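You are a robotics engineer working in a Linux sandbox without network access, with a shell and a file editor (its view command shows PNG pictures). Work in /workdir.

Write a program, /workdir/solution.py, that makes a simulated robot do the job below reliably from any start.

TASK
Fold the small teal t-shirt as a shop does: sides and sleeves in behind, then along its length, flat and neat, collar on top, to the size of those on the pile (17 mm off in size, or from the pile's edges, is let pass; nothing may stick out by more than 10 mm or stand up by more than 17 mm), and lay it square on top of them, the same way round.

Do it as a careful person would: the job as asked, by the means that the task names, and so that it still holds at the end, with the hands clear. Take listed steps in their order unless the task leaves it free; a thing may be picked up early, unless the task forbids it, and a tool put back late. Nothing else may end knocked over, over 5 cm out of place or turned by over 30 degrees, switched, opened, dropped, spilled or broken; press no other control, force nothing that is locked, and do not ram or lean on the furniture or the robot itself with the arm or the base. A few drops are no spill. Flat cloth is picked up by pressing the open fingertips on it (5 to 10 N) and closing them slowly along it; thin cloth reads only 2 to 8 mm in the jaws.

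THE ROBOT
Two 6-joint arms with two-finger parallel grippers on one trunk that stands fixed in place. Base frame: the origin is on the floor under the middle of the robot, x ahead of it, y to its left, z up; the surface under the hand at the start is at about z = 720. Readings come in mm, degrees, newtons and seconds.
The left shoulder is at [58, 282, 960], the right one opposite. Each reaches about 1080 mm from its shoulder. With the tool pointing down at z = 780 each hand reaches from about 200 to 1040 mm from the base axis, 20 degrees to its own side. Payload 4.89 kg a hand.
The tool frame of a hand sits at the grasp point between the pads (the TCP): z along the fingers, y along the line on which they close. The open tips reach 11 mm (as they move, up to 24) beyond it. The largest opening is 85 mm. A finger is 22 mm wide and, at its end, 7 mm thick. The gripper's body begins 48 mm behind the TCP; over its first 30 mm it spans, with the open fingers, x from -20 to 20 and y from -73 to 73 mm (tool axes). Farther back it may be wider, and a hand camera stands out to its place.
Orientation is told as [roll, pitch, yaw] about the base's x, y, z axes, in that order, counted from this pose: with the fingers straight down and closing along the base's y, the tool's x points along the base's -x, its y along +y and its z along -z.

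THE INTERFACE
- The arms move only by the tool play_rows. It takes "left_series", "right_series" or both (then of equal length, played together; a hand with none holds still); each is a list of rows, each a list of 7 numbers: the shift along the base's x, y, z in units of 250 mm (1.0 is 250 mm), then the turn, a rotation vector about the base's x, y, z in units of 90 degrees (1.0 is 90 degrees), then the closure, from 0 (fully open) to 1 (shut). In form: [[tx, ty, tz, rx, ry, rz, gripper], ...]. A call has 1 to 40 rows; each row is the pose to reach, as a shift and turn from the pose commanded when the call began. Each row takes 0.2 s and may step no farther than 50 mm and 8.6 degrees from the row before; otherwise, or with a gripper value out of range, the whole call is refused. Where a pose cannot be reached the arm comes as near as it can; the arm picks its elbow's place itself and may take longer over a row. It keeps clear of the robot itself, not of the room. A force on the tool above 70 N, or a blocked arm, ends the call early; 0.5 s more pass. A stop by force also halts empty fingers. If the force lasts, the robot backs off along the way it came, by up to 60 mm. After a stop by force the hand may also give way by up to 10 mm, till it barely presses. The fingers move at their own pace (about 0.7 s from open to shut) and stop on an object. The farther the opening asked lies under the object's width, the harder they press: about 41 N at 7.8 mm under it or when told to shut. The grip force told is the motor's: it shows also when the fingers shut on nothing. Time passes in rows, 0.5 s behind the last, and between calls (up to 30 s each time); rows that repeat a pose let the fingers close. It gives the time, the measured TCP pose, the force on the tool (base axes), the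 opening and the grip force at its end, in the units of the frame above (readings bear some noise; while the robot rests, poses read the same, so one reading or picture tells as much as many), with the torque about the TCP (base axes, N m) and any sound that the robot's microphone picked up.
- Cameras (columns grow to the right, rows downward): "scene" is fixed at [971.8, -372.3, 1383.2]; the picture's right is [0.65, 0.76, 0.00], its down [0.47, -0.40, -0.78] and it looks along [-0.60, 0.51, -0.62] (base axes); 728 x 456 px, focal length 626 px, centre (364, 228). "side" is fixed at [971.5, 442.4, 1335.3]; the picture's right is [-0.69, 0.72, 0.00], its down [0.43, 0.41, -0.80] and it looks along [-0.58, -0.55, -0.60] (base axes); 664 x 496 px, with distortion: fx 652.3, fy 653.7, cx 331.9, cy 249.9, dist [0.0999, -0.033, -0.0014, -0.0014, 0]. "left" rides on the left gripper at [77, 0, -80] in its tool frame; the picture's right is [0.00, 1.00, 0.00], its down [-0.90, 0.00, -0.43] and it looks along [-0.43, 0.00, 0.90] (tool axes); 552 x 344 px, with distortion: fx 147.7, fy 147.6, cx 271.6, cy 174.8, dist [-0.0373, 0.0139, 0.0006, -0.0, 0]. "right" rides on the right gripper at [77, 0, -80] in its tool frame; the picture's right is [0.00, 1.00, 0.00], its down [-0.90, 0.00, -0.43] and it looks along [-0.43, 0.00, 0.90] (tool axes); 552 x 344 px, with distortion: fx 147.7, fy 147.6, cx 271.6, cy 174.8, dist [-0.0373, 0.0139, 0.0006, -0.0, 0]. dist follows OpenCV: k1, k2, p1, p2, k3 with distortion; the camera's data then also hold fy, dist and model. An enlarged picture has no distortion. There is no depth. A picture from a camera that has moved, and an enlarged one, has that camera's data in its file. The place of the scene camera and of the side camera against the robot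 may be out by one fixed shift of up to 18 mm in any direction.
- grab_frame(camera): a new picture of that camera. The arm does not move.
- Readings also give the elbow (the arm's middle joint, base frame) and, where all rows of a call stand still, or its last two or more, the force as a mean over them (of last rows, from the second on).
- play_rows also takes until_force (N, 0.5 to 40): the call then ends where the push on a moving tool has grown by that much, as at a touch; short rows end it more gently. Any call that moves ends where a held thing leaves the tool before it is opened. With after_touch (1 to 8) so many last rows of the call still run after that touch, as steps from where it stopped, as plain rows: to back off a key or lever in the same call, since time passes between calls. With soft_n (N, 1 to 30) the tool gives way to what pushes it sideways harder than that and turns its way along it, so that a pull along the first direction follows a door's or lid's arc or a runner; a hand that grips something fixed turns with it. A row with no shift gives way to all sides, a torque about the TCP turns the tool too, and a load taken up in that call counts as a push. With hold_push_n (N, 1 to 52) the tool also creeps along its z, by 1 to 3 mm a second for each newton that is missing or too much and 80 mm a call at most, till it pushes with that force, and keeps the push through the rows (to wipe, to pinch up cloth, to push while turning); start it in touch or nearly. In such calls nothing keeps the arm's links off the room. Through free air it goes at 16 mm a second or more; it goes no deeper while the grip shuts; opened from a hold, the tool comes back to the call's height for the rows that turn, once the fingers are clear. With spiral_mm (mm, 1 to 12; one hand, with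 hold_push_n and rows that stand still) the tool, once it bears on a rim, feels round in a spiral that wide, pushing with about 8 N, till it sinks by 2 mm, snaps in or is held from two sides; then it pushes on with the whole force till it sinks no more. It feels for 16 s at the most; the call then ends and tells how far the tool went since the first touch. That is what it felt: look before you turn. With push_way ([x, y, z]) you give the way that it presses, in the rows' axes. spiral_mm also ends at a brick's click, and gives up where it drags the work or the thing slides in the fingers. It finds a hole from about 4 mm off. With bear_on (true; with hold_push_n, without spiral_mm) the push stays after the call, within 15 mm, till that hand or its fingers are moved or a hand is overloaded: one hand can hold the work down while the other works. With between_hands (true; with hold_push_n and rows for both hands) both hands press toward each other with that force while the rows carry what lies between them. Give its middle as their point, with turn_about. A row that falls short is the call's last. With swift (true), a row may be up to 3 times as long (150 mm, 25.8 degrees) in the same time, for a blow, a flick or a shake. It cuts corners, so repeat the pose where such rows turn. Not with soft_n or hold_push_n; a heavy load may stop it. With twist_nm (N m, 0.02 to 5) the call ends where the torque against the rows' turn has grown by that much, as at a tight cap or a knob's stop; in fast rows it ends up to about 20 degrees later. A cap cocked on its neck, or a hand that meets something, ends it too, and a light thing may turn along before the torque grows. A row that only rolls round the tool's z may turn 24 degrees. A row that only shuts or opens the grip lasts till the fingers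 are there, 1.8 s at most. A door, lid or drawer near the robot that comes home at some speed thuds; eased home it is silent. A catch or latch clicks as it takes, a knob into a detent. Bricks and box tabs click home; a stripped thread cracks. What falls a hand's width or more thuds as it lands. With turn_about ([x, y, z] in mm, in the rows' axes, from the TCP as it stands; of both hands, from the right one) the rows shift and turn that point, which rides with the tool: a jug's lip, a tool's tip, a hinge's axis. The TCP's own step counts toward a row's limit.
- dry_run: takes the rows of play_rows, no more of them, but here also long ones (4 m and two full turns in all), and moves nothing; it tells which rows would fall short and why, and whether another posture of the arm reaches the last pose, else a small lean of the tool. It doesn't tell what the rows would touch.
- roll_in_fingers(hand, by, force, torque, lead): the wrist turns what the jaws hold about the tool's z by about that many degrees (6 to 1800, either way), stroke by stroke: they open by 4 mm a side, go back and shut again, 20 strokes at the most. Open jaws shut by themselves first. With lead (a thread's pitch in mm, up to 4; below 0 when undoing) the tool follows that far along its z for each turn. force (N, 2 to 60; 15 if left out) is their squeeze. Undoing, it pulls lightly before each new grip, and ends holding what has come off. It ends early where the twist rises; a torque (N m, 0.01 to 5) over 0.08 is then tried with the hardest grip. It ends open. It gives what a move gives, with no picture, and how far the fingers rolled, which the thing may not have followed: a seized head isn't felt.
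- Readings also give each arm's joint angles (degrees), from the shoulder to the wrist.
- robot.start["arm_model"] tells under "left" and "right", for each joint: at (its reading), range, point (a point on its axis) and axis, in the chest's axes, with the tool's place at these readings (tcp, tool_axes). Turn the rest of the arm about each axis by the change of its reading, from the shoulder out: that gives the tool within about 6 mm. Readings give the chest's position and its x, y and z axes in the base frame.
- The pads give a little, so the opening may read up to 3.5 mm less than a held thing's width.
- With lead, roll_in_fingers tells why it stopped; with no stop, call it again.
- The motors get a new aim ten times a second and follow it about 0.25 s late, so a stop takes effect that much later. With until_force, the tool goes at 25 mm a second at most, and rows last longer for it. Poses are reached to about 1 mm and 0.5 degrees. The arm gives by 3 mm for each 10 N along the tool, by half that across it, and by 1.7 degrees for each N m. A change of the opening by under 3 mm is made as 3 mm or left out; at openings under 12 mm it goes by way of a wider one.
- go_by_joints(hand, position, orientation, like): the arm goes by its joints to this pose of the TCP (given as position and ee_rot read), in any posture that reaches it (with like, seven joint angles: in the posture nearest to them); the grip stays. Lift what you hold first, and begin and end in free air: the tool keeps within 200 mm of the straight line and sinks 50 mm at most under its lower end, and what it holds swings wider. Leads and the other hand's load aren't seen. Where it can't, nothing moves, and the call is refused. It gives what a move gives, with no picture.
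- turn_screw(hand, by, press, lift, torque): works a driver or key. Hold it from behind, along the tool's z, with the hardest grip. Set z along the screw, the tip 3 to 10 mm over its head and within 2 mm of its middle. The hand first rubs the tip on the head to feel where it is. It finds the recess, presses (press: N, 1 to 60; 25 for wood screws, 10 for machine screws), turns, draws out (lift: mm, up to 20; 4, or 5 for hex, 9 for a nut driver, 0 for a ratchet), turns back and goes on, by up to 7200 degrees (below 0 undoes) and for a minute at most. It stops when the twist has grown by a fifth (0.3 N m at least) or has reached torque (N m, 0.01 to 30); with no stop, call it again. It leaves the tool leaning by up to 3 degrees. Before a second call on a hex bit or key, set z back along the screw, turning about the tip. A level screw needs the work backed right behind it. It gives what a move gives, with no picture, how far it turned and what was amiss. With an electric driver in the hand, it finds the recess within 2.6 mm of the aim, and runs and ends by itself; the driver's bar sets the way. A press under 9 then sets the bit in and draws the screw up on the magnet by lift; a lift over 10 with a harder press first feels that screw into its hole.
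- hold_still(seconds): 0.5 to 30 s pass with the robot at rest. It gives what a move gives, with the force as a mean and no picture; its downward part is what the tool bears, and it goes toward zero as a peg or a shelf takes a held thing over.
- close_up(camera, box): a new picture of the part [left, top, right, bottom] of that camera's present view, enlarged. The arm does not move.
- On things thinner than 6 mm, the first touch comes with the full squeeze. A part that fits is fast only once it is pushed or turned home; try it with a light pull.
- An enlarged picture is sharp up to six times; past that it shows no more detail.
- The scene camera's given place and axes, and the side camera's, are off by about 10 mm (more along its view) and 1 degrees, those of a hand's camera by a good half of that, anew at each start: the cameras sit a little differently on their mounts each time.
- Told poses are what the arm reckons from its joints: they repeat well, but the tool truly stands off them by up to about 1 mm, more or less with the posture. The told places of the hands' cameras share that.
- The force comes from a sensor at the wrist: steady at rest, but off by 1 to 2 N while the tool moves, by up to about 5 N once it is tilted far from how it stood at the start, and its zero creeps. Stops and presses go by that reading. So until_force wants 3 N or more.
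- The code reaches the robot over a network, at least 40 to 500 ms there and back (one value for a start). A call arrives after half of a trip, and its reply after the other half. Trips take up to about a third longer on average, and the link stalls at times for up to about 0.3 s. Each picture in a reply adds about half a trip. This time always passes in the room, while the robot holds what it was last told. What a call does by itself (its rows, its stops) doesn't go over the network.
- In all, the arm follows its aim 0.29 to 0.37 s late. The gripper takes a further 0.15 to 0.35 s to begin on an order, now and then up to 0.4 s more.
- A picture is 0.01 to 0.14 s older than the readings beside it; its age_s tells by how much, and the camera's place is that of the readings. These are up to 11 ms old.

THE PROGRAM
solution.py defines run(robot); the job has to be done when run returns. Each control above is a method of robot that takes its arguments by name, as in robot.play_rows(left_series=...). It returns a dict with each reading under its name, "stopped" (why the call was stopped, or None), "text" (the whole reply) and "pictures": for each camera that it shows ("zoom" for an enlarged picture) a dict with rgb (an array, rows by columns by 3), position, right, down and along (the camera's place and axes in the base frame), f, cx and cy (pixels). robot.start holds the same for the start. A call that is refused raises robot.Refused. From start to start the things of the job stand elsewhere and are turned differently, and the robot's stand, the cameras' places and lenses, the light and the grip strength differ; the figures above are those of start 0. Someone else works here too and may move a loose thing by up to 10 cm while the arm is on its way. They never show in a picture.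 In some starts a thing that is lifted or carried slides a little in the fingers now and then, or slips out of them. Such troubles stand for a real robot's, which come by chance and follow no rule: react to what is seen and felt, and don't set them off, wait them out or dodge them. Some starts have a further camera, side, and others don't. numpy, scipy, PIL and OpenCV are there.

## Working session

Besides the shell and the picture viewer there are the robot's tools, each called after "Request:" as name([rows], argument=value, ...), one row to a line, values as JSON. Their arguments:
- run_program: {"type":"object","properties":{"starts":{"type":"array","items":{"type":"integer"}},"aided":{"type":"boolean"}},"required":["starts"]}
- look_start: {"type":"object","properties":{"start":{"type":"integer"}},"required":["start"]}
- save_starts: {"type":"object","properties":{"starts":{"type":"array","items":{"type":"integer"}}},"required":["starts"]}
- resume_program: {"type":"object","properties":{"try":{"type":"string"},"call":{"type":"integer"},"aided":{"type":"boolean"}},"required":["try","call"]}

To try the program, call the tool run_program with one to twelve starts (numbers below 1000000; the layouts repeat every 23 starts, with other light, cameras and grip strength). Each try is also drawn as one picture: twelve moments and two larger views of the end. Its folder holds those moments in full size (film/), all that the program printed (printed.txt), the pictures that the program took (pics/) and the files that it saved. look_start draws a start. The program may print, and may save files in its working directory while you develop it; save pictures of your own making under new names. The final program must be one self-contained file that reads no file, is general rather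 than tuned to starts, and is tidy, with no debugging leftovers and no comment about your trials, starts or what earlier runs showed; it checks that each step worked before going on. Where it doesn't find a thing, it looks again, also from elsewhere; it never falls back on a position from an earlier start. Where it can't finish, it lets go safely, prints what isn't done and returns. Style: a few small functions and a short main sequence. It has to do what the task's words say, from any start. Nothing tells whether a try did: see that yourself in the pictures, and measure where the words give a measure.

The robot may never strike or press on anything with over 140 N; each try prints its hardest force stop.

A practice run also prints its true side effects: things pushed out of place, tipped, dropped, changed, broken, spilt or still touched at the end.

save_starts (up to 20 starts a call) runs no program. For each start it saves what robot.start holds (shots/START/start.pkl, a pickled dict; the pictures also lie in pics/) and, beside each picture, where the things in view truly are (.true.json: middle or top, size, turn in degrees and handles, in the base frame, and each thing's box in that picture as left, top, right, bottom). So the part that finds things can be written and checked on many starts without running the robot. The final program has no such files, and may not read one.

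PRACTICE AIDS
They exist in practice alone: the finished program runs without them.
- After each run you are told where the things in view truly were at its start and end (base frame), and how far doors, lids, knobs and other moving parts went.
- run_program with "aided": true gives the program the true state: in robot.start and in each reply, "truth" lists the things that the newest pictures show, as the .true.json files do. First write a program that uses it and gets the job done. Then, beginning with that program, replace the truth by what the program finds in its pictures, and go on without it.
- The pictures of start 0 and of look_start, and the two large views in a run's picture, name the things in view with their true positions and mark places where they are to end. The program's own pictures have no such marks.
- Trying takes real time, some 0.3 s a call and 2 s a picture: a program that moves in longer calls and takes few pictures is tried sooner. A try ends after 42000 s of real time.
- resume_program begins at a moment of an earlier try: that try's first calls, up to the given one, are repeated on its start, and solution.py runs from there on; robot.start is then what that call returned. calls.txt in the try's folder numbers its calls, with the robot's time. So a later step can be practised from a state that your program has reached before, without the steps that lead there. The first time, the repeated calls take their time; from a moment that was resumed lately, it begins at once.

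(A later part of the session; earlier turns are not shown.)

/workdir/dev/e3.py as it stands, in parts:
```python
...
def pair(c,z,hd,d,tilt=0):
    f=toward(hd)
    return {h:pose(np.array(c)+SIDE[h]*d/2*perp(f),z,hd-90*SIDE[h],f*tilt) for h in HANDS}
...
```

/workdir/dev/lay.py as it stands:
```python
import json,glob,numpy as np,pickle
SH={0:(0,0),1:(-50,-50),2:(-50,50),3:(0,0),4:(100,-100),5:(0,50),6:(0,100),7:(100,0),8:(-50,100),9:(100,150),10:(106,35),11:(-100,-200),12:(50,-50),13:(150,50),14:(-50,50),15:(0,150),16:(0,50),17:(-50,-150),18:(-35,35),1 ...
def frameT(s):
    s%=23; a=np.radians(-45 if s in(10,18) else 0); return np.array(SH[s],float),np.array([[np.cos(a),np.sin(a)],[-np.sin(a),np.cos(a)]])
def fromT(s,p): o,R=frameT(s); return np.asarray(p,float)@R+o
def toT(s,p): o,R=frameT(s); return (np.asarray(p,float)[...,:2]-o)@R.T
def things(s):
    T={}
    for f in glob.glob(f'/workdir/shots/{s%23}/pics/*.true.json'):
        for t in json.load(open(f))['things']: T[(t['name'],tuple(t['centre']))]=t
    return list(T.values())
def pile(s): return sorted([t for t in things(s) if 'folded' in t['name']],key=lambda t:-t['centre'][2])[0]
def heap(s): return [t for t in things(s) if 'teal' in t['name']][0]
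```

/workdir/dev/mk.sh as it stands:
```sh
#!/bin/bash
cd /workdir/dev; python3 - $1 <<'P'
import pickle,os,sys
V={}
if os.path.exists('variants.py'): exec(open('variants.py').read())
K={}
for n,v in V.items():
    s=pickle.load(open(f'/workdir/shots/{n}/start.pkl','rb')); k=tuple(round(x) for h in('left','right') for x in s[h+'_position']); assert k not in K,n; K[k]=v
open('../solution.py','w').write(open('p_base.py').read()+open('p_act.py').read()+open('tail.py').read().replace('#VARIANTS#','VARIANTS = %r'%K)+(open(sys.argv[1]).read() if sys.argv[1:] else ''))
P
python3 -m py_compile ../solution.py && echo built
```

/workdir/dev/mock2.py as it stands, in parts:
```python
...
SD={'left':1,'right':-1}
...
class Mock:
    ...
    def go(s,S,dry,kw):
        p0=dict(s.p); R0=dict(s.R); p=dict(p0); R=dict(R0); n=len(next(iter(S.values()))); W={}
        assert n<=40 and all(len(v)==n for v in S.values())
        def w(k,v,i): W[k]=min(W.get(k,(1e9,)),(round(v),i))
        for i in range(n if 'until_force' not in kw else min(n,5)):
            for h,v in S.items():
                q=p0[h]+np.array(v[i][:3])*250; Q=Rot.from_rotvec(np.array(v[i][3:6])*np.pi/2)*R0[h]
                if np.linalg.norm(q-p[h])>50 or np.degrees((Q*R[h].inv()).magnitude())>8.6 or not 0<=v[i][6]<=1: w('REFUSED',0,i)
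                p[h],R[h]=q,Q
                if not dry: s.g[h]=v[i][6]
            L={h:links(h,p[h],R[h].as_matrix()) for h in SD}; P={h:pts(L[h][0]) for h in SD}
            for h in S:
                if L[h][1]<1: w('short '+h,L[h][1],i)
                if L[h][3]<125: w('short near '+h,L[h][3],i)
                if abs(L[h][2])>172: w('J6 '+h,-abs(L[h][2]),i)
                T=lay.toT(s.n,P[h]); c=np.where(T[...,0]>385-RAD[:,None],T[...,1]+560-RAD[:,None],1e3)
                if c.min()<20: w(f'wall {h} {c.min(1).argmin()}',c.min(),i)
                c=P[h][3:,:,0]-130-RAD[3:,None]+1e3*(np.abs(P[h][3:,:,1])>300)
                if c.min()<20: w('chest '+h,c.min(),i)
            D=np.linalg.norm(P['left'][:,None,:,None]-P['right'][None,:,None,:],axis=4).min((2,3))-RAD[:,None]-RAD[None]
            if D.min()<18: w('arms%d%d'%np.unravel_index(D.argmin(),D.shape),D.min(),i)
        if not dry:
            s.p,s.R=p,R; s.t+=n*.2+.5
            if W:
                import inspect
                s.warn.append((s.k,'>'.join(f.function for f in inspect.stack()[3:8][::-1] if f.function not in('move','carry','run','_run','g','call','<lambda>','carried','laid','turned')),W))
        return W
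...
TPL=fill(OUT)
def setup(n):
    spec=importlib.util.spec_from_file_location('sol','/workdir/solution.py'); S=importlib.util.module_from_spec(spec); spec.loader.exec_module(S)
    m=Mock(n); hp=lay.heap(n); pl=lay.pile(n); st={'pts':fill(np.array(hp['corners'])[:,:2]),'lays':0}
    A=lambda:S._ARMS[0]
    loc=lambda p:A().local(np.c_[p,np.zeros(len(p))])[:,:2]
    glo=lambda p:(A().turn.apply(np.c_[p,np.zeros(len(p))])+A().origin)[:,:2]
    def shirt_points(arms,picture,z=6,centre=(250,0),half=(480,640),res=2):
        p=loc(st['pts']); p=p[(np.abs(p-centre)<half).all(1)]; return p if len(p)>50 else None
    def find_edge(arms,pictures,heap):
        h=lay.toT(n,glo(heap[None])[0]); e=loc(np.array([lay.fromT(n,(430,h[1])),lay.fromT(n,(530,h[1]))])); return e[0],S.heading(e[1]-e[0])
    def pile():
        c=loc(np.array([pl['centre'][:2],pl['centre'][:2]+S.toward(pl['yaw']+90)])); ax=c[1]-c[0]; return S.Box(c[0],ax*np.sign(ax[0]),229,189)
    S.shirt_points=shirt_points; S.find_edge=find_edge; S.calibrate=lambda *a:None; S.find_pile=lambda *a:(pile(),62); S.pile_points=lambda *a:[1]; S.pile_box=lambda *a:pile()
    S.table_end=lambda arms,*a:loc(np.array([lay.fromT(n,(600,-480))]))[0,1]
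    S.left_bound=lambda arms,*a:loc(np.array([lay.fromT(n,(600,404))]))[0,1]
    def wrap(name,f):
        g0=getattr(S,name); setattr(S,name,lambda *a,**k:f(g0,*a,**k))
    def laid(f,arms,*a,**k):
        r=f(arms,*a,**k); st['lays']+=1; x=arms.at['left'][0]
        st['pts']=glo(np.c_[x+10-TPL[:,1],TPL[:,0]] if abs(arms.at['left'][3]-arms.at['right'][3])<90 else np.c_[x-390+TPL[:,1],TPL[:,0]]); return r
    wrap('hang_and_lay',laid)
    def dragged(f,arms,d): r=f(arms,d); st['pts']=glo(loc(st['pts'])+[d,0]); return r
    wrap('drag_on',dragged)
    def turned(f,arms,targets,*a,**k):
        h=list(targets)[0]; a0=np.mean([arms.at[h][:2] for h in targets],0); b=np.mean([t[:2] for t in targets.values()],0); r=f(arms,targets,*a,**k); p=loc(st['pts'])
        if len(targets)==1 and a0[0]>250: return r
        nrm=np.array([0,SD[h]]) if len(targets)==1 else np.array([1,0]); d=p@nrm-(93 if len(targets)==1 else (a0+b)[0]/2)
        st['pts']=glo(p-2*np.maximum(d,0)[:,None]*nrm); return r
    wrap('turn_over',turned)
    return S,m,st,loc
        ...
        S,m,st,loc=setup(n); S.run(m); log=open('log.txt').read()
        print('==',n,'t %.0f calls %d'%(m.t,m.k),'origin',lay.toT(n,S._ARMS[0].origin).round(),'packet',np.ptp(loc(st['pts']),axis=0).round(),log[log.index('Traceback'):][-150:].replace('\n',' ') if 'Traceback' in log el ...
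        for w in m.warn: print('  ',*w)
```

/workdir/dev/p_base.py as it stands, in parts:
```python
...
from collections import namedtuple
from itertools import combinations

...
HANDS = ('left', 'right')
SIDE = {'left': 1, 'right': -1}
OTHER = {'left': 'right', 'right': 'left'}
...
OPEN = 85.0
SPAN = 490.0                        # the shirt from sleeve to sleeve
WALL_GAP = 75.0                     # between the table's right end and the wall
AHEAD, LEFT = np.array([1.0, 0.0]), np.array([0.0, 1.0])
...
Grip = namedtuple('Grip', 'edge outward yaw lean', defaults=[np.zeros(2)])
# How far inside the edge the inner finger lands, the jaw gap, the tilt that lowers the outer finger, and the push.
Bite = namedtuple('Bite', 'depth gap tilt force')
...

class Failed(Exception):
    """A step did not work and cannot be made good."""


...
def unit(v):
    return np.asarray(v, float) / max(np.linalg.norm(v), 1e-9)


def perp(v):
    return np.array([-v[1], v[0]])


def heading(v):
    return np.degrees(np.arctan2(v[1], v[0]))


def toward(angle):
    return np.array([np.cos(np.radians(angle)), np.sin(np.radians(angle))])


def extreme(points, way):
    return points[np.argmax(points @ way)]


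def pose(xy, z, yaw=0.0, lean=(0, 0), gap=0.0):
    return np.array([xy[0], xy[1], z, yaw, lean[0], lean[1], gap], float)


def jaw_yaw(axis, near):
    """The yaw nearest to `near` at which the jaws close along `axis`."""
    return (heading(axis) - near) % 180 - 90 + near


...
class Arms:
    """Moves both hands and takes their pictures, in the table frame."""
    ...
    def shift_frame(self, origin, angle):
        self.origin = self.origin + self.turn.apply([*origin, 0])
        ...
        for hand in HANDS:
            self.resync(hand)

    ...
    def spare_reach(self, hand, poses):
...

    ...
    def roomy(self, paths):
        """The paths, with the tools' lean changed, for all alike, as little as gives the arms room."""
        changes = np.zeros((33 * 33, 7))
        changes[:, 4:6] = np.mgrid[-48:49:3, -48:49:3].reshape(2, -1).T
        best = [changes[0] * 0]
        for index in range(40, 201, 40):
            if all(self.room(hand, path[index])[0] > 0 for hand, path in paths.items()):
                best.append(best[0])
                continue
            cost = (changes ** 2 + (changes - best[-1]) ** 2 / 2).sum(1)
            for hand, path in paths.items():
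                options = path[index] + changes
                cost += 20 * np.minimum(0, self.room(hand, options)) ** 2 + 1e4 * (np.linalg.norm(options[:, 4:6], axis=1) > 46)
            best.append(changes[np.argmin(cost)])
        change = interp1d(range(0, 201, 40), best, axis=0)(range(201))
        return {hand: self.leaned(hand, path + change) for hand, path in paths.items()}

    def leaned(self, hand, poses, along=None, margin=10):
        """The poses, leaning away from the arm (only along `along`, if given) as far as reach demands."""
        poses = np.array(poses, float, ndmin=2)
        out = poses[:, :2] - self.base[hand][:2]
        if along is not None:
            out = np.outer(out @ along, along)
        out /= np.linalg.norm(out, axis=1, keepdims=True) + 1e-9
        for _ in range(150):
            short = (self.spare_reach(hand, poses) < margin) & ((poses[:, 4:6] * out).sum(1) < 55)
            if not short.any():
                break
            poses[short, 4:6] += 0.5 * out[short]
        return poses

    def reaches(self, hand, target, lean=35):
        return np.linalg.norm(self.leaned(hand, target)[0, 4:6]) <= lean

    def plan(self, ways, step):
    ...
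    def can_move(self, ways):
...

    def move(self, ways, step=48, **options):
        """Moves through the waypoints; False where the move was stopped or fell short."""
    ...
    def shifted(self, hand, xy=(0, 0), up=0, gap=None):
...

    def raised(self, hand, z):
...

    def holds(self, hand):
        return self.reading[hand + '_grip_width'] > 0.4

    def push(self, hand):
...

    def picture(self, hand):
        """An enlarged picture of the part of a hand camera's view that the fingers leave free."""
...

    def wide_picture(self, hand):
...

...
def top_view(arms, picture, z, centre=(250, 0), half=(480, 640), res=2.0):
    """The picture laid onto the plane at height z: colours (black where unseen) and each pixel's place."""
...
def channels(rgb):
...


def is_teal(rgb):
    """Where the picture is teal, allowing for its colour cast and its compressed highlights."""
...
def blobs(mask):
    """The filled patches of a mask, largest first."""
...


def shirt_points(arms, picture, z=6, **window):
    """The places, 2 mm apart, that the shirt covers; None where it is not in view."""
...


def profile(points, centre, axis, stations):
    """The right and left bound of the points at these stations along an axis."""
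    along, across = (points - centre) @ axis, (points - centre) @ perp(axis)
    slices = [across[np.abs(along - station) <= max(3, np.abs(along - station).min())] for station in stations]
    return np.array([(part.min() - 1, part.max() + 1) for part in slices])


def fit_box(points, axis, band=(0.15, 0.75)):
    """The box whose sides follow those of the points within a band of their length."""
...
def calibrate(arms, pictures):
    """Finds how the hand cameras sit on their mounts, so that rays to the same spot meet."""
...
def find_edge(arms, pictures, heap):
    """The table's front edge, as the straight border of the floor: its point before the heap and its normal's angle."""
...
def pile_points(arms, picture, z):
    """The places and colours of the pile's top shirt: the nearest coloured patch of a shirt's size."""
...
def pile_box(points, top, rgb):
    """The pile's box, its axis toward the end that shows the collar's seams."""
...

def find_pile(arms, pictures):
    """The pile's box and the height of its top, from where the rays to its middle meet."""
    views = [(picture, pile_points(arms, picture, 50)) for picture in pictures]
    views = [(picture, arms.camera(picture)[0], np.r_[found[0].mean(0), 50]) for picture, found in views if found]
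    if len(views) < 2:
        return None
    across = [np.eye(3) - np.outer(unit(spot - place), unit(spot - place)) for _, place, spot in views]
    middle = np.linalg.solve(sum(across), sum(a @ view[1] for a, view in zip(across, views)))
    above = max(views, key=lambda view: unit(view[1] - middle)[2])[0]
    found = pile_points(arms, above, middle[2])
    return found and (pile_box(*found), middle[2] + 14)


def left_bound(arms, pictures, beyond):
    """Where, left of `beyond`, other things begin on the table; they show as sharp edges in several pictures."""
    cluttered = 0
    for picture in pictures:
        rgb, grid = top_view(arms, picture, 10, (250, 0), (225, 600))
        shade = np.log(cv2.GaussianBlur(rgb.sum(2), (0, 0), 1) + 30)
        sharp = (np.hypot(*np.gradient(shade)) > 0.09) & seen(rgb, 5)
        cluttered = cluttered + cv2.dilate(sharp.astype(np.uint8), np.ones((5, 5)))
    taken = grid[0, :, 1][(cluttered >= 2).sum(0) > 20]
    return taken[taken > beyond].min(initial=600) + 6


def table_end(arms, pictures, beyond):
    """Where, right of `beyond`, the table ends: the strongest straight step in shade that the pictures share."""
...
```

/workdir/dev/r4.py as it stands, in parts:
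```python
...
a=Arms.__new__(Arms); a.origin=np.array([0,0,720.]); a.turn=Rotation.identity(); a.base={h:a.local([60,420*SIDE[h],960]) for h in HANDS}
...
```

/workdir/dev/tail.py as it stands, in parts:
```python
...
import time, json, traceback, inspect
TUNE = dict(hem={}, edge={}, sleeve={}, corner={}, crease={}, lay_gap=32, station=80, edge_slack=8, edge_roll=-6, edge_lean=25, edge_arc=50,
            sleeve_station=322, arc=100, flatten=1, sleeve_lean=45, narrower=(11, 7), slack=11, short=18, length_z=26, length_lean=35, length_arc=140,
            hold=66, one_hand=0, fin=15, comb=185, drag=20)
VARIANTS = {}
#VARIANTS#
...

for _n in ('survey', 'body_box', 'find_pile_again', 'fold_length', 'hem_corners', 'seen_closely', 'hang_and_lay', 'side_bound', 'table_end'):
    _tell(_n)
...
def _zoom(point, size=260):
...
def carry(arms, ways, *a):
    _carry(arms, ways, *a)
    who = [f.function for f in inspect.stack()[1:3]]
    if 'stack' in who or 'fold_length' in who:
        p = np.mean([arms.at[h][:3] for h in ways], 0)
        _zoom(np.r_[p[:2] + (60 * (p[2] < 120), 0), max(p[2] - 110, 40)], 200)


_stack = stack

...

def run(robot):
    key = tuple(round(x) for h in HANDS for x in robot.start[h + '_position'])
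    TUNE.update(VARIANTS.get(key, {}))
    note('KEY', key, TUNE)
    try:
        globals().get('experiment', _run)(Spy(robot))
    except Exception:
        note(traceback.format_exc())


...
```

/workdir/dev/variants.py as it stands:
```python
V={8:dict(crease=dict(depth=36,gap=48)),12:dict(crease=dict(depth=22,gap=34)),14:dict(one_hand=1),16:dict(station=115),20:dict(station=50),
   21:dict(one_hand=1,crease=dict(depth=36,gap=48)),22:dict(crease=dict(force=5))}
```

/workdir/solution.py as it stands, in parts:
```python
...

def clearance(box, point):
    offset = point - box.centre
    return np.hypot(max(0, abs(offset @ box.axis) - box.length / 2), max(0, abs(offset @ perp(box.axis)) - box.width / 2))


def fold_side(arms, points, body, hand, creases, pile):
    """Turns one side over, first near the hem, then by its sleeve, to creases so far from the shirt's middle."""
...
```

```bash
cd /workdir/dev
python3 - <<'P'
s=open('p_base.py').read()
def sub(a,b):
    global s
    assert s.count(a)==1,a
    s=s.replace(a,b)
sub("from itertools import combinations","from itertools import combinations, product")
sub(s[s.index("# How far inside the edge"):s.index("class Failed")],'''# How far inside the edge the inner finger lands, the jaw gap, the tilt that lowers the outer finger, the push,
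# and the shove inward that makes up for the way the closing finger drags the cloth.
Bite = namedtuple('Bite', 'depth gap tilt force shove', defaults=[0])
HEAP = Bite(22.5, 45, 0, 7)
LOOSE_SLEEVE = Bite(28, 40, 0, 7)
HEM = Bite(20, 32, 5, 7)
SIDE_EDGE = Bite(19, 32, 2, 7, 14)
SLEEVE = Bite(21, 32, 3, 7, 10)
CORNER = Bite(26, 38, 7, 9, 16)
CREASE = Bite(28, 40, 9, 10)


''')
sub("(np.linalg.norm(options[:, 4:6], axis=1) > 46)","(np.linalg.norm(options[:, 4:6], axis=1) > 46)")
sub('''        for _ in range(150):
            short = (self.spare_reach(hand, poses) < margin) & ((poses[:, 4:6] * out).sum(1) < 55)
''','''        steepest = np.interp(poses[:, 2], [0, 220], [45, 72])
        for _ in range(180):
            short = (self.spare_reach(hand, poses) < margin) & ((poses[:, 4:6] * out).sum(1) < steepest)
''')
sub('''        return np.linalg.norm(self.leaned(hand, target)[0, 4:6]) <= lean
''','''        target = self.leaned(hand, target)
        return np.linalg.norm(target[0, 4:6]) <= lean and self.spare_reach(hand, target)[0] > 5
''')
sub("return self.reading[hand + '_grip_width'] > 0.4","return 0.4 < self.reading[hand + '_grip_width'] < 20")
sub(s[s.index("def find_pile(arms"):s.index("def left_bound")],'')
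sub('''def extreme(points, way):''','''def clearance(box, point):
    offset = point - box.centre
    return np.hypot(max(0, abs(offset @ box.axis) - box.length / 2), max(0, abs(offset @ perp(box.axis)) - box.width / 2))


def extreme(points, way):''')
sub('''def profile(points''','''def shows_print(arms, picture):
    """Whether the shirt's yellow print faces up."""
    rgb, grid = top_view(arms, picture, 6)
    red, green, blue = channels(rgb)
    shirt = blobs(is_teal(rgb))[:1]
    return any(((red > 1.4 * blue) & (green > 1.3 * blue) & patch).sum() > 120 for patch in shirt)


def profile(points''')
open('p_base.py','w').write(s)
P
cat > p_act.py <<'E'


# ---------------------------------------------------------------- looking

def parked(hand):
    return pose((250, 320 * SIDE[hand]), 300, gap=OPEN)


def with_others_parked(arms, ways):
    """The ways, with one more for each hand that is neither in them nor holding cloth."""
    legs = len(next(iter(ways.values())))
    idle = {hand: [arms.raised(hand, 90)] + [parked(hand)] * (legs - 1) for hand in HANDS if arms.at[hand][6] > 0}
    return {**idle, **ways}


def view_from(arms, hand, spot):
    arms.move(with_others_parked(arms, {hand: [arms.raised(hand, 90), spot, spot]}))
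    return arms.picture(hand)


def look(arms, centre, hand=None, z=6, height=385):
    """The shirt's points, seen from above a place, or else from places round it."""
    for shift in [(0, 0), (-120, 0), (120, 0), (0, -150), (0, 150)]:
        spot = pose(np.add(centre, shift), height, gap=OPEN)
        eye = hand or max(HANDS, key=lambda h: arms.spare_reach(h, spot)[0])
        arms.last_view = view_from(arms, eye, spot)
        points = shirt_points(arms, arms.last_view, z)
        if points is not None:
            return points
    raise Failed('the teal shirt is nowhere to be seen')


def look_at_pile(arms, centre, height):
    for shift in [(0, 40), (-90, 90), (90, 90), (0, 160)]:
        found = pile_points(arms, view_from(arms, 'right', pose(np.add(centre, shift), 380, gap=OPEN)), height - 14)
        if found:
            return pile_box(*found)
    raise Failed('the pile was not found')


def find_pile(arms, pictures):
    """The pile's box, and its height by touch."""
    sightings = [found[0].mean(0) for found in (pile_points(arms, picture, 50) for picture in pictures) if found]
    pile = look_at_pile(arms, np.median(sightings, 0) if sightings else (250, -350), 60)
    arms.move({'right': [pose(pile.centre, 115, gap=4)] * 2})
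    arms.move({'right': [pose(pile.centre, 10, gap=4)]}, step=5, until_force=3)
    height = arms.at['right'][2] + 1
    arms.move({'right': [pose(pile.centre, 115, gap=4)]})
    return look_at_pile(arms, pile.centre, height), height


def first_look(arms):
    """Sets the table frame roughly, with the heap straight ahead; returns the heap's place."""
    pictures = [dict(arms.robot.start['pictures'][hand], hand=hand) for hand in HANDS]
    for yaw, lean in [(0, -20), (0, 20), (60, 0), (-60, 0), (0, 0)]:
        patches = [shirt_points(arms, p, 25, centre=(600, 0), half=(500, 800)) for p in pictures]
        if any(patch is not None for patch in patches):
            heap = np.vstack([patch for patch in patches if patch is not None]).mean(0)
            edge = find_edge(arms, pictures, heap)
            if edge:
                arms.shift_frame(*edge)
                return np.array([np.linalg.norm(heap - edge[0]), 0])
        arms.move({hand: [pose(arms.at[hand], 385, yaw, (lean, 0), OPEN)] * 2 for hand in HANDS})
        pictures += [arms.picture(hand) for hand in HANDS]
    raise Failed("the shirt and the table's edge were not found")


def survey(arms):
    """Calibrates the cameras and sets the table frame; returns the heap's place, the pile's box and its height."""
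    heap = first_look(arms)
    pictures = []
    for x, y, z, yaw, lean in [(-60, 215, 385, 0, 0), (0, 190, 330, -75, 0), (0, 230, 260, 0, 14), (0, 250, 340, 65, 0)]:
        arms.move({hand: [pose(heap + (x, y * SIDE[hand]), z, yaw * SIDE[hand], (lean, 0), OPEN)] * 2 for hand in HANDS})
        pictures += [arms.picture(hand) for hand in HANDS]
    calibrate(arms, pictures)
    edge = find_edge(arms, pictures, heap)
    if edge:
        arms.shift_frame(*edge)
    pile, height = find_pile(arms, pictures)
    half = (abs(pile.axis[0]) * pile.width + abs(pile.axis[1]) * pile.length) / 2
    leftmost = left_bound(arms, pictures[::2], 200) - SPAN / 2 - 25
    between_arms = (arms.base['left'][1] + arms.base['right'][1]) / 2
    lane = min(max(between_arms, pile.centre[1] + half + SPAN / 2 + 45), leftmost)
    arms.wall[1] = table_end(arms, pictures[1::2], pile.centre[1] - half - 25) - WALL_GAP - lane
    arms.shift_frame((0, lane), 0)
    return heap - (0, lane), pile._replace(centre=pile.centre - (0, lane)), height


# ---------------------------------------------------------------- handling cloth

def over_edge(arms, hand, grip, bite):
    """The pose with the open fingertips pressed down, one on the table and one inside the cloth's edge."""
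    lean = grip.lean - grip.outward * bite.tilt
    z = np.interp(bite.gap, [30, 47], [1.6, 0.5]) - 0.4 * min(bite.tilt, 5)
    target = pose(grip.edge - grip.outward * (bite.depth - bite.gap / 2), z, jaw_yaw(grip.outward, grip.yaw), lean, bite.gap)
    target = arms.leaned(hand, target, perp(grip.outward), 16)[0]
    if arms.spare_reach(hand, target)[0] < 5:
        raise Failed(f'the {hand} hand does not reach the cloth')
    stretch = target[4:6] - lean
    return target + pose(unit(stretch) * min(6, np.linalg.norm(stretch) / 2), 0)    # it stands on a corner of the fingers


def seen_closely(arms, hand, grip):
    """The grip, set on the cloth's edge or corner as the hovering hand sees it."""
    points = shirt_points(arms, arms.picture(hand), centre=grip.edge, half=(70, 70), res=1.0)
    if points is not None:
        ahead, aside = (points - grip.edge) @ grip.outward, np.abs((points - grip.edge) @ perp(grip.outward))
        best = np.argmax(ahead - 0.6 * aside - 99 * (aside > 15))
        if abs(ahead[best]) < 30 and aside[best] <= 15:
            return grip._replace(edge=points[best])
    return grip


def pinch(arms, grips, bite, refine=True):
    """Presses the open fingertips across the cloth's edge, shuts them and lifts a little; retries a miss."""
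    if any(np.linalg.norm(a.edge - b.edge) < 110 for a, b in combinations(grips.values(), 2)):
        raise Failed('the places to pinch lie too close together')
    for deeper in (0, 5, 10):
        hover = {hand: over_edge(arms, hand, grip, bite) + pose((0, 0), 110) for hand, grip in grips.items()}
        arms.move(with_others_parked(arms, {hand: [arms.raised(hand, 90), spot, spot] for hand, spot in hover.items()}))
        down = {hand: over_edge(arms, hand, seen_closely(arms, hand, grip) if refine else grip,
                                bite._replace(depth=bite.depth + deeper, gap=bite.gap + deeper)) for hand, grip in grips.items()}
        if not arms.move({hand: [spot + pose((0, 0), 18), spot, spot] for hand, spot in down.items()}, step=[48, 11, 48]):
            continue
        ease = {hand: (-grip.outward * bite.shove, np.clip((arms.push(hand) - bite.force) * 0.33, -2.5, 3))
                for hand, grip in grips.items()}
        arms.move({hand: [arms.shifted(hand, xy, up), arms.shifted(hand, xy, up, 0), arms.shifted(hand, xy, 17, 0)]
                   for hand, (xy, up) in ease.items()})
        grips = {hand: grip for hand, grip in grips.items() if not arms.holds(hand)}
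        if not grips:
            return
    raise Failed('the cloth could not be pinched')


def let_go(arms, onward, gap=28, up=70):
    """Opens the hands and draws them off the cloth, each along its own way."""
    arms.move({hand: [arms.shifted(hand, gap=gap), arms.shifted(hand, way * 26, 6, gap),
                      arms.shifted(hand, way * 34, up, gap) * [1, 1, 1, 1, 0.4, 0.4, 1]] for hand, way in onward.items()})


def carry(arms, ways, step=48):
    """Moves hands that hold cloth, and checks that they got there and still hold it."""
    if not arms.move(ways, step):
        raise Failed('an arm was stopped while carrying the shirt')
    if not all(arms.holds(hand) for hand in ways):
        raise Failed('the shirt slipped from the fingers')


def hang_and_lay(arms, span, goal, yaws):
    """Lifts the shirt clear, pulls it taut and drags it in over the table's edge; returns how far short it ended."""
    def abreast(*stations):
        return {hand: [pose((x, goal[1] + SIDE[hand] * span / 2), z, yaws[hand], (lean, 0)) for x, z, lean in stations]
                for hand in HANDS}

    carry(arms, {hand: [arms.raised(hand, 110), *way] for hand, way in abreast((0, 450, 0)).items()})
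    arms.move({hand: [arms.shifted(hand, LEFT * SIDE[hand] * 75)] for hand in HANDS}, step=5, until_force=3)
    span = arms.at['left'][1] - arms.at['right'][1] - 8
    last = goal[0]
    while last > 0 and not all(arms.reaches(hand, way[0], 36) for hand, way in abreast((last, 8, -15)).items()):
        last -= 10
    for out, low in [(-80, 110), (-70, 190), (-50, 260), (-10, 320), (50, 340)]:
        dip = [(out - 10, 380, 0), (out, low, 0), (out + 10 + low, 40, -15)]
        if arms.can_move(abreast(*dip)):
            break
    carry(arms, abreast(*dip, (last, 8, -15)))
    return goal[0] - last


def drag_on(arms, distance):
    """Finishes a lay that one arm cannot reach to: the other drags by the middle of the leading edge."""
    hand = max(HANDS, key=lambda h: arms.spare_reach(h, pose(arms.at[h], 0))[0])
    middle = (arms.at['left'][:2] + arms.at['right'][:2]) / 2
    let_go(arms, {hand: AHEAD}, 44)
    points = look(arms, middle + (-60, SIDE[hand] * 120), hand)
    pinch(arms, {hand: Grip(extreme(points[np.abs(points[:, 1] - middle[1]) < 8], AHEAD), AHEAD, -90 * SIDE[hand])}, HEM)
    let_go(arms, {OTHER[hand]: AHEAD}, 44)
    carry(arms, {hand: [pose(arms.at[hand][:2] + AHEAD * distance, 8, arms.at[hand][3], (-15, 0))]})
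    let_go(arms, {hand: AHEAD}, 44)


def lay_out(arms, span, goal, yaws):
    short = hang_and_lay(arms, span, goal, yaws)
    if short > 45:
        drag_on(arms, short)
    else:
        let_go(arms, {hand: AHEAD for hand in HANDS}, TUNE['lay_gap'], 150)


def turn_over(arms, targets, height):
    """Carries the held edges over in an arc."""
    reach = max(np.linalg.norm(target[:2] - arms.at[hand][:2]) for hand, target in targets.items())
    share = np.linspace(0, 1, int(reach / 35) + 3)[1:, None]
    along, up = share / 2 + (1 - np.cos(np.pi * share)) / 4, pose((0, 0), height - 16) * np.abs(np.sin(np.pi * share)) ** 0.6
    carry(arms, {hand: list(arms.at[hand] + (target - arms.at[hand]) * along + up) for hand, target in targets.items()})


# ---------------------------------------------------------------- spreading

FACING = {hand: -90 * SIDE[hand] for hand in HANDS}


def take_heap(arms, points):
    """Pinches the two tips of the shirt that lie farthest apart, and returns the distance between the hands."""
    hull = cv2.convexHull(points.astype(np.float32))[:, 0]
    tips = sorted(max(combinations(hull, 2), key=lambda pair: np.linalg.norm(pair[0] - pair[1])), key=lambda tip: -tip[1])
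    across = -perp(unit(tips[0] - tips[1]))
    grips = {}
    for hand, tip, inset in zip(HANDS, tips, (20, 28)):
        middle = tip + inset * unit(points[np.linalg.norm(points - tip, axis=1) < 55].mean(0) - tip)
        grips[hand] = Grip(middle, across, heading(across) + FACING[hand], perp(across) * -8 * SIDE[hand])
    pinch(arms, grips, HEAP, refine=False)
    return np.linalg.norm(arms.at['left'][:2] - arms.at['right'][:2])


def open_up(arms, points):
    """Shakes the heap out by its tips, then by its sleeves, so that it lies open with the hem near."""
    hang_and_lay(arms, take_heap(arms, points), (400, 0), FACING)
    held = arms.at['left'][:2]
    let_go(arms, {'left': AHEAD}, 44)
    points = look(arms, (held[0] - 170, held[1] + 30), 'left')
    distance = np.linalg.norm(points - held, axis=1)
    sleeve = extreme(points[(distance > 130) & (distance < 205)], unit((-0.3, 1)))
    pinch(arms, {'left': Grip(sleeve + AHEAD * 12, LEFT, 0)}, LOOSE_SLEEVE)
    lay_out(arms, 330, (400, 0), FACING)


def hem_place(arms, pile):
    """Where the hem is to lie: far in but in easy reach, with the shirt clear of the pile."""
    def drawback(place):
        end, lane = place
        gap = min(clearance(pile, (x, lane - (SPAN / 2 if x < end - 290 else 165))) for x in range(0, end, 20))
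        lean = max(np.linalg.norm(arms.leaned(hand, pose((end + 10, lane + 85 * SIDE[hand]), 0))[0, 4:6]) for hand in HANDS)
        return 4 * max(0, 50 - gap) + 3 * max(0, lean - 10) + 0.4 * (480 - end) + 1.5 * max(0, 430 - end) - 0.1 * lane

    return min(product(range(390, 481, 10), range(-100, 1, 10)), key=drawback)


def hem_corners(points, outward):
    """The corners of the edge that faces this way, by the side they lie on."""
    corners = {hand: extreme(points, outward + LEFT * SIDE[hand] * 0.8) for hand in HANDS}
    if not 250 < np.linalg.norm(corners['left'] - corners['right']) < 360:
        raise Failed('the hem does not lie open')
    return corners


def lay_by_hem(arms, points, way, goal):
    """Takes the hem, which faces this way, by its corners and lays the shirt out again, collar near."""
    corners = hem_corners(points, way)
    along = unit(corners['left'] - corners['right'])
    outward = -perp(along) * way[0]
    pinch(arms, {hand: Grip(corners[hand] - along * SIDE[hand] * 16, outward, FACING[hand]) for hand in HANDS}, HEM)
    lay_out(arms, 240, goal, FACING)


def turn_by_hem(arms, points, goal):
    """Takes each near hem corner with the opposite hand and lays the shirt out again, collar near, same face up."""
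    corners = hem_corners(points, -AHEAD)
    outward = perp(unit(corners['left'] - corners['right']))
    first = max(HANDS, key=lambda h: arms.spare_reach(h, pose(corners[h] + AHEAD * 250, 0))[0]
                + arms.spare_reach(OTHER[h], pose(corners[h], 0))[0])
    second, side = OTHER[first], SIDE[first]
    inward = perp(outward) * -side
    pinch(arms, {first: Grip(corners[second] + inward * 16, outward, -90 * side)}, HEM._replace(**TUNE['hem']))
    start = arms.at[first]
    carry(arms, {first: [pose(corners[first] + toward(heading(-inward) + side * angle) * radius, z, start[3] + side * angle)
                         for angle, radius, z in [(12, 265, 70), (45, 230, 130), (85, 230, 120)]]})
    near = shirt_points(arms, view_from(arms, second, pose(corners[first], 150, -90 * side, gap=32)),
                        centre=corners[first], half=(90, 90), res=1.0)
    corner = corners[first] if near is None else extreme(near, outward + inward * 0.6)
    pinch(arms, {second: Grip(corner - inward * 16, outward, -90 * side)}, HEM._replace(**TUNE['hem']))
    middle = (arms.at[first][:2] + arms.at[second][:2]) / 2
    carry(arms, {hand: [pose(middle + toward(side * angle) * 115 * (1 if hand == first else -1), z, side * yaw)
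                        for angle, z, yaw in [(0, 200, 0 if hand == first else -40), (45, 380, 45), (90, 450, 90)]]
                 for hand in HANDS})
    lay_out(arms, 240, goal, dict.fromkeys(HANDS, 90 * side))


def body_box(points):
    """The flat shirt's box, its axis from the middle of the hem end to the middle of the collar."""
    box = fit_box(points, -AHEAD, (0.1, 0.5))
    stations = np.array([-0.3 * box.length, box.length / 2 - 20])
    middle = profile(points, box.centre, box.axis, stations).mean(1)
    slope = np.diff(middle)[0] / np.diff(stations)[0]
    return box._replace(centre=box.centre + perp(box.axis) * (middle[0] - slope * stations[0]),
                        axis=unit(box.axis + slope * perp(box.axis)))


def lies_flat(points):
    """Whether the outline is that of a spread t-shirt with the collar near."""
    body = body_box(points)
    widths = np.diff(profile(points, body.centre, body.axis, np.array([-0.4, -0.1, 0.22, 0.48]) * body.length))[:, 0]
    return (body.axis[0] < -0.97 and 420 < body.length < 465 and widths[:2].min() > 290
            and widths[2] > 385 and widths[3] < 180)


def spread(arms, heap, pile):
    """Brings the shirt to lie flat and face down, collar near; returns its points."""
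    goal = hem_place(arms, pile)
    open_up(arms, look(arms, heap, z=8, height=330))
    points = look(arms, (220, 0))
    if shows_print(arms, arms.last_view):
        lay_by_hem(arms, points, -AHEAD, goal)
    else:
        turn_by_hem(arms, points, goal)
    for tries_left in (2, 1, 0):
        points = look(arms, (goal[0] - 200, goal[1]))
        if shows_print(arms, arms.last_view):
            raise Failed('the shirt lies face up')
        if lies_flat(points):
            return points
        if tries_left:
            lay_by_hem(arms, points, AHEAD, goal)
    raise Failed('the shirt does not lie flat')


# ---------------------------------------------------------------- folding

def side_bound(points, body, hand, station):
    """How far out the cloth reaches on this hand's side, at a distance from the collar's end."""
    bounds = profile(points, body.centre, body.axis, body.length / 2 - station + np.arange(-15, 16, 5))
    return abs(np.median(bounds[:, int(hand == 'right')]))


def fold_side(arms, points, body, hand, crease, pile):
    """Turns one side over, first by its edge, then by its sleeve, to a crease so far from the shirt's middle."""
    def place(station, out):
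        return body.centre + body.axis * (body.length / 2 - station) + outward * out

    outward = -perp(body.axis) * SIDE[hand]
    station = 440 - TUNE['station']
    edge = side_bound(points, body, hand, station)
    pinch(arms, {hand: Grip(place(station, edge), outward, 0)}, SIDE_EDGE._replace(**TUNE['edge']))
    target = place(station - TUNE['edge_slack'], 2 * crease - edge + SIDE_EDGE.depth + TUNE['edge_roll'])
    turn_over(arms, {hand: pose(target, 16, arms.at[hand][3], outward * TUNE['edge_lean'])}, TUNE['edge_arc'])
    let_go(arms, {hand: -outward})

    points = look(arms, body.centre, hand)
    tip = extreme(points[(points - body.centre) @ body.axis > 0.05 * body.length], outward)
    span, inset = (tip - body.centre) @ outward, max(0, 52 - clearance(pile, tip))
    pinch(arms, {hand: Grip(tip - outward * inset, outward, 0)}, SLEEVE._replace(**TUNE['sleeve']), refine=not inset)
    target = pose(place(440 - TUNE['sleeve_station'], 2 * crease - span + SLEEVE.depth + inset), 24, arms.at[hand][3])
    turn_over(arms, {hand: target}, TUNE['arc'])
    near = shirt_points(arms, arms.wide_picture(hand), centre=place(120, crease), half=(130, 70), res=1.0)
    excess = 0 if near is None else side_bound(near, body, hand, 85) + TUNE['flatten'] - crease
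    carry(arms, {hand: [target + pose(-outward * np.clip(2 * excess, 0, 70), 0, 0, outward * TUNE['sleeve_lean'])]})
    let_go(arms, {hand: -outward})


def fold_sides(arms, points, pile):
    """Folds both sides in, the second to the pile's width from the first; returns the strip's points."""
    body, width = body_box(points), pile.width - TUNE['narrower']
    fold_side(arms, points, body, 'left', width / 2, pile)
    points = look(arms, body.centre)
    done = np.mean([side_bound(points, body, 'left', station) for station in (100, 170, 240)])
    fold_side(arms, points, body, 'right', np.clip(width - done, width / 2 - 8, width / 2 + 8), pile)
    points = look(arms, body.centre, z=10)
    if np.ptp(points @ perp(fit_box(points, -AHEAD).axis)) > pile.width + 60:
        raise Failed('the sides did not stay folded')
    return points


def fold_length(arms, points, pile):
    """Turns the hem over onto the collar end, by its corners; returns the packet's box."""
    strip = fit_box(points, -AHEAD, (0.3, 0.85))
    sideways = {hand: -perp(strip.axis) * SIDE[hand] for hand in HANDS}
    corners = {hand: extreme(points, way - strip.axis) for hand, way in sideways.items()}
    pinch(arms, {hand: Grip(corners[hand], unit(way - strip.axis), FACING[hand] / 2) for hand, way in sideways.items()},
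          CORNER._replace(**TUNE['corner']))
    apart = np.linalg.norm(arms.at['left'][:2] - arms.at['right'][:2])
    collar = strip.centre + strip.axis * (strip.length / 2 - (2 * pile.length - strip.length + TUNE['short']))
    onward = {hand: unit(way + strip.axis) for hand, way in sideways.items()}
    turn_over(arms, {hand: pose(collar + way * apart / 2, TUNE['length_z'], arms.at[hand][3] - 70 * SIDE[hand], onward[hand] * -TUNE['length_lean'])
                     for hand, way in sideways.items()}, TUNE['length_arc'])
    let_go(arms, onward)
    packet = fit_box(look(arms, strip.centre + strip.axis * strip.length / 4, z=14, height=300), -strip.axis, (0.25, 0.85))
    if packet.length > pile.length + 60:
        raise Failed('the length fold did not hold')
    return packet


# ---------------------------------------------------------------- stacking

def stack(arms, packet, pile, height):
    """Lifts the folded shirt by its crease and lays it on the pile from the far edge, so that the collar comes on top."""
    def abreast(box, *stations):
        return {hand: [pose(box.centre + box.axis * (along + held[0]) + perp(box.axis) * held[1], z, heading(box.axis) + FACING[hand],
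                            box.axis * lean - perp(box.axis) * 5 * SIDE[hand]) for along, z, lean in stations]
                for hand, held in holds.items()}

    def farthest():
        return next((along for along in range(140, 0, -5) if all(
            arms.reaches(hand, way[0], 80) for hand, way in abreast(pile, (along, height + 215, 20)).items())), 0)

    holds = {hand: np.array([0, TUNE['hold'] * SIDE[hand]]) for hand in HANDS}
    if farthest() < 125:
        holds['left'][1] = packet.width / 2 - 12
    pinch(arms, {hand: Grip(way[0][:2], packet.axis, way[0][3], way[0][4:6])
                 for hand, way in abreast(packet, (packet.length / 2, 0, 0)).items()}, CREASE._replace(**TUNE['crease']))
    middle = np.mean([arms.at[hand][:2] for hand in HANDS], 0)
    holds = {hand: np.array([(arms.at[hand][:2] - middle) @ packet.axis, (arms.at[hand][:2] - packet.centre) @ perp(packet.axis)])
             for hand in HANDS}
    far, last = farthest(), TUNE['fin'] - packet.length / 2
    carry(arms, abreast(packet, (80, 130, 0), (30, 250, 0), (30, height + 260, 0)), 35)
    carry(arms, abreast(pile, (far - 60, height + 260, 20), (far, height + 255, 20), (far, height + np.interp(far, [110, 140], [215, 185]), 20),
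                        *[(min(far, last + along), height + up, lean) for along, up, lean in [(140, 165, 25), (75, 90, 35), (28, 26, 45), (0, 20, 45)]]),
          [35, 35, 20, 22, 22, 22, 22])
    let_go(arms, dict.fromkeys(HANDS, -pile.axis), 26)


def pat(arms, pile, height):
    """Presses the corners of the crease down."""
    spots = {hand: pose(pile.centre - pile.axis * (pile.length / 2 - TUNE['pat_in']) + perp(pile.axis) * SIDE[hand] * (pile.width / 2 - TUNE['pat_in']),
                        height, heading(pile.axis) + FACING[hand], gap=12) for hand in HANDS}
    arms.move({hand: [spot + pose((0, 0), up) for up in (75, 40, TUNE['pat_z'], TUNE['pat_z'])] for hand, spot in spots.items()}, step=[48, 48, 12, 12])
    arms.move({hand: [spot + pose((0, 0), 80)] for hand, spot in spots.items()})


def check_result(arms, pile, height):
    points = look(arms, pile.centre + (0, 30), 'right', z=height + 12, height=380) - pile.centre
    for way, size in [(pile.axis, pile.length), (perp(pile.axis), pile.width)]:
        ends = np.percentile(points @ way, (0.1, 99.9))
        if max(abs(ends[1] - ends[0] - size), *np.abs(np.abs(ends) - size / 2)) > TOLERANCE:
            raise Failed("the shirt lies on the pile, but is off the pile's size or edges")
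    if not shows_print(arms, arms.last_view):
        raise Failed('the shirt lies on the pile, but not with its front on top')


def withdraw(arms):
    """Sets down what the hands still hold and takes them clear."""
    holding = [hand for hand in HANDS if arms.at[hand][6] == 0]
    if holding:
        middle = np.mean([arms.at[hand][:2] for hand in holding], 0)
        if min(arms.at[hand][2] for hand in holding) > 120:
            arms.move({hand: [arms.shifted(hand, (200, 0) - middle, up) for up in (0, 60 - arms.at[hand][2])] for hand in holding})
        arms.move({hand: [arms.shifted(hand, gap=40)] * 2 for hand in holding})
    arms.move({hand: [arms.raised(hand, 150), parked(hand)] for hand in HANDS})


def run(robot):
    arms = Arms(robot)
    try:
        heap, pile, height = survey(arms)
        shirt = spread(arms, heap, pile)
        strip = fold_sides(arms, shirt, pile)
        packet = fold_length(arms, strip, pile)
        pile = look_at_pile(arms, pile.centre, height)
        stack(arms, packet, pile, height)
        pat(arms, pile, height)
        check_result(arms, pile, height)
    except (Failed, robot.Refused) as problem:
        print('Not done:', problem)
    withdraw(arms)
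E
sed -i 's/^WALL_GAP = .*/&\nTOLERANCE = 17.0/' p_base.py
sed -i 's/^        self.wall = np.array(\[-50, -2000\]).*/&\n        self.last_view = None/' p_base.py
python3 - <<'P'
s=open('tail.py').read()
s=s.replace(s[s.index('TUNE = dict('):s.index('VARIANTS = {}')],'''TUNE = dict(hem={}, edge={}, sleeve={}, corner={}, crease={}, lay_gap=32, station=115, edge_slack=4, edge_roll=-8, edge_lean=25, edge_arc=50,
            sleeve_station=348, arc=100, flatten=4, sleeve_lean=45, narrower=6, short=14, length_z=26, length_lean=35, length_arc=140,
            hold=66, fin=26, pat_in=20, pat_z=9)
''')
s=s.replace("'survey', 'body_box', 'find_pile_again', 'fold_length', 'hem_corners', 'seen_closely', 'hang_and_lay', 'side_bound', 'table_end'","'survey', 'look_at_pile', 'hem_place', 'lies_flat', 'hem_corners', 'seen_closely', 'hang_and_lay', 'side_bound', 'table_end'")
s=s.replace("note('KEY', key, TUNE)","note('KEY', key, VARIANTS.get(key, {}))")
s=s.replace(s[s.index('_stack = stack'):s.index('def run(robot):')],'''_stack, _pat, _fold_side = stack, pat, fold_side


def print(*a):
    note('PRINT', *a)


def note(*a):
    with open('log.txt', 'a') as f:
        f.write(' '.join(map(str, a)) + '\\n')


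def _stereo(arms, pile, height):
    for dx, dy in ((35, 75), (35, -5), (-35, 35)):
        spot = pose(pile.centre + (dx + 15, dy), height + 200, gap=OPEN)
        view_from(arms, 'right', spot)


def fold_side(arms, points, body, hand, crease, pile):
    with np.printoptions(precision=3, suppress=True):
        note('   = body', body, hand, round(crease, 1))
    _fold_side(arms, points, body, hand, crease, pile)


def stack(arms, packet, pile, height):
    note('   = packet', packet, pile, height)
    _stack(arms, packet, pile, height)
    _stereo(arms, pile, height)


def pat(arms, pile, height):
    _pat(arms, pile, height)
    _stereo(arms, pile, height)
    arms.move({h: [parked(h)] for h in HANDS})
    _zoom(np.r_[pile.centre, height], 170)


''')
s=s.replace("    if 'stack' in who or 'fold_length' in who:","    if 'stack' in who and arms.at['left'][2] < 150:")
open('tail.py','w').write(s)
m=open('mock2.py').read()
m=m.replace("S.find_pile=lambda *a:(pile(),62); S.pile_points=lambda *a:[1]; S.pile_box=lambda *a:pile()","S.pile_points=lambda *a:[pile().centre[None]]; S.pile_box=lambda *a:pile(); S.shows_print=lambda *a:False; S.lies_flat=lambda *a:True; S.check_result=lambda *a:None; S.hem_corners=lambda points,outward:{h:S.extreme(points,outward+S.LEFT*SD[h]*.8) for h in SD}")
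m=m.replace("for i in range(n if 'until_force' not in kw else min(n,5)):","for i in range(n if 'until_force' not in kw else min(n,5 if len(S)==2 else 11)):")
m=m.replace("np.c_[x+10-TPL[:,1],TPL[:,0]] if","np.c_[x+10-TPL[:,1]*1.035,TPL[:,0]+a[1][1]] if")
m=m.replace("d=p@nrm-(93 if len(targets)==1","d=p@nrm-(93+SD[h]*st['lane'] if len(targets)==1").replace("st['lays']+=1;","st['lays']+=1; st['lane']=a[1][1];")
m=m.replace("log[log.index('Traceback'):][-150:].replace('\\n',' ') if 'Traceback' in log else '')","[l[5:] for l in log.split('\\n') if 'hem_place' in l or 'PRINT' in l],log[log.index('Traceback'):][-250:].replace('\\n',' ') if 'Traceback' in log else '')")
open('mock2.py','w').write(m)
P
echo 'V={}' > variants.py; ./mk.sh; python3 mock2.py 0 2 13 19 2>&1 | cut -c1-260 | head -40
```

```text
built
== 0 t 210 calls 135 origin [430. 108.] packet [226. 186.] ['hem_place (480, -10)'] 
== 2 t 207 calls 140 origin [430.  95.] packet [226. 186.] ['hem_place (480, 0)'] 
== 13 t 114 calls 63 origin [430. 134.] packet [439. 486.] ['hem_place (480, 0)', ' Not done: the left hand does not reach the cloth'] 
== 19 t 213 calls 137 origin [430. 100.] packet [226. 186.] ['hem_place (480, 0)'] 
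   48 spread>turn_by_hem>view_from {'arms35': (13, 10), 'arms45': (11, 11)}
```

```bash
cd /workdir/dev; python3 - <<'P'
s=open('p_act.py').read()
old=s[s.index("        lean = max(np.linalg.norm(arms.leaned(hand, pose((end + 10"):s.index("    return min(product(range(390")]
new='''        strain = max(20 - arms.spare_reach(hand, pose((end + 10, lane + 85 * SIDE[hand]), 0))[0] for hand in HANDS)
        return 3 * max(0, 50 - gap) + max(0, strain - 40) + 0.4 * (480 - end) + 0.9 * max(0, 430 - end) - 0.1 * lane

'''
open('p_act.py','w').write(s.replace(old,new))
P
./mk.sh; python3 mock2.py $(seq 0 22) 2>&1 | cut -c1-230 | head -90
```

```text
built
== 0 t 210 calls 135 origin [430. 108.] packet [226. 186.] ['hem_place (470, -30)'] 
== 1 t 206 calls 141 origin [430. 134.] packet [226. 186.] ['hem_place (480, 0)'] 
== 2 t 207 calls 140 origin [430.  95.] packet [226. 186.] ['hem_place (480, 0)'] 
== 3 t 208 calls 135 origin [430.  94.] packet [226. 186.] ['hem_place (460, 0)'] 
== 4 t 211 calls 137 origin [430. 134.] packet [226. 186.] ['hem_place (390, 0)'] 
   48 spread>turn_by_hem>view_from {'arms53': (14, 10), 'arms54': (12, 11)}
== 5 t 210 calls 135 origin [430. 134.] packet [226. 186.] ['hem_place (430, -30)'] 
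== 6 t 211 calls 136 origin [430. 134.] packet [226. 186.] ['hem_place (430, -20)'] 
   115 stack>stack {'wall right 1': (20, 20)}
== 7 t 214 calls 136 origin [430. 134.] packet [228. 186.] ['hem_place (430, -30)'] 
== 8 t 210 calls 136 origin [430. 123.] packet [226. 186.] ['hem_place (450, -30)'] 
   15 survey>find_pile {'wall right 1': (14, 4)}
   16 survey>find_pile {'wall right 1': (15, 0)}
   17 survey>find_pile {'wall right 1': (14, 1)}
   18 find_pile>look_at_pile>view_from {'wall right 1': (14, 0)}
== 9 t 28 calls 22 origin [430. 125.] packet [164. 210.] ['hem_place (430, -60)', ' Not done: the right hand does not reach the cloth'] 
== 10 t 211 calls 118 origin [430. 116.] packet [439. 186.] ['hem_place (430, 0)', ' Not done: the left hand does not reach the cloth'] 
   87 fold_sides>fold_side>fold_side>let_go {'short left': (1, 1)}
== 11 t 209 calls 147 origin [430. 134.] packet [226. 186.] ['hem_place (480, 0)'] 
   116 fold_length>let_go {'chest right': (19, 1)}
== 12 t 211 calls 136 origin [430. 122.] packet [226. 186.] ['hem_place (440, -40)'] 
   48 spread>turn_by_hem>view_from {'arms53': (18, 11)}
== 13 t 164 calls 98 origin [430. 134.] packet [439. 186.] ['hem_place (430, -50)', ' Not done: the right hand does not reach the cloth'] 
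== 14 t 209 calls 140 origin [430. 113.] packet [226. 186.] ['hem_place (480, -10)'] 
== 15 t 220 calls 135 origin [430. 134.] packet [226. 186.] ['hem_place (430, 0)'] 
   15 survey>find_pile {'wall right 1': (5, 5)}
   16 survey>find_pile {'wall right 1': (5, 0)}
   17 survey>find_pile {'wall right 1': (5, 1)}
   18 find_pile>look_at_pile>view_from {'wall right 1': (5, 0)}
   22 spread>open_up>take_heap>pinch {'arms43': (7, 17)}
   115 stack>stack {'wall right 1': (13, 22)}
== 16 t 209 calls 136 origin [430. 134.] packet [226. 186.] ['hem_place (430, -30)'] 
== 17 t 208 calls 143 origin [430. 134.] packet [226. 186.] ['hem_place (450, 0)'] 
   52 spread>turn_by_hem>view_from {'arms35': (16, 10), 'arms45': (15, 11)}
== 18 t 170 calls 110 origin [430. 134.] packet [439. 186.] ['hem_place (430, 0)', ' Not done: the left hand does not reach the cloth'] 
   25 hang_and_lay {'chest right': (17, 11)}
   26 hang_and_lay {'chest right': (16, 1)}
   32 hang_and_lay {'chest right': (13, 0)}
   40 hang_and_lay {'chest right': (11, 15)}
   56 spread>turn_by_hem>view_from {'chest left': (17, 12), 'arms30': (7, 12)}
   58 spread>turn_by_hem>pinch {'chest left': (14, 1), 'arms30': (7, 0)}
   60 spread>turn_by_hem>pinch {'chest left': (14, 0)}
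   61 spread>turn_by_hem>pinch {'chest left': (14, 0)}
   62 spread>turn_by_hem {'chest left': (16, 0), 'arms70': (-4, 4)}
   63 hang_and_lay {'chest right': (12, 5)}
   64 hang_and_lay {'chest right': (12, 0)}
   70 hang_and_lay {'chest right': (14, 0)}
   88 fold_side>fold_side {'arms30': (-82, 5)}
   89 fold_sides>fold_side>fold_side>let_go {'arms30': (-82, 0)}
   90 fold_sides>look>view_from {'arms30': (-15, 0)}
== 19 t 213 calls 137 origin [430. 100.] packet [226. 186.] ['hem_place (480, 0)'] 
   48 spread>turn_by_hem>view_from {'arms35': (13, 10), 'arms45': (11, 11)}
== 20 t 214 calls 136 origin [430. 134.] packet [226. 186.] ['hem_place (390, -20)'] 
== 21 t 205 calls 142 origin [430. 134.] packet [226. 186.] ['hem_place (430, 0)'] 
   109 turn_over {'chest left': (18, 17)}
   110 fold_length>let_go {'chest left': (17, 1)}
== 22 t 211 calls 136 origin [430.  98.] packet [226. 186.] ['hem_place (440, -10)'] 
   48 spread>turn_by_hem>view_from {'arms53': (16, 10), 'arms54': (15, 11)}
   118 stack>stack>let_go {'arms43': (1, 5)}
   119 stack>_stereo>view_from {'arms43': (1, 0)}
```

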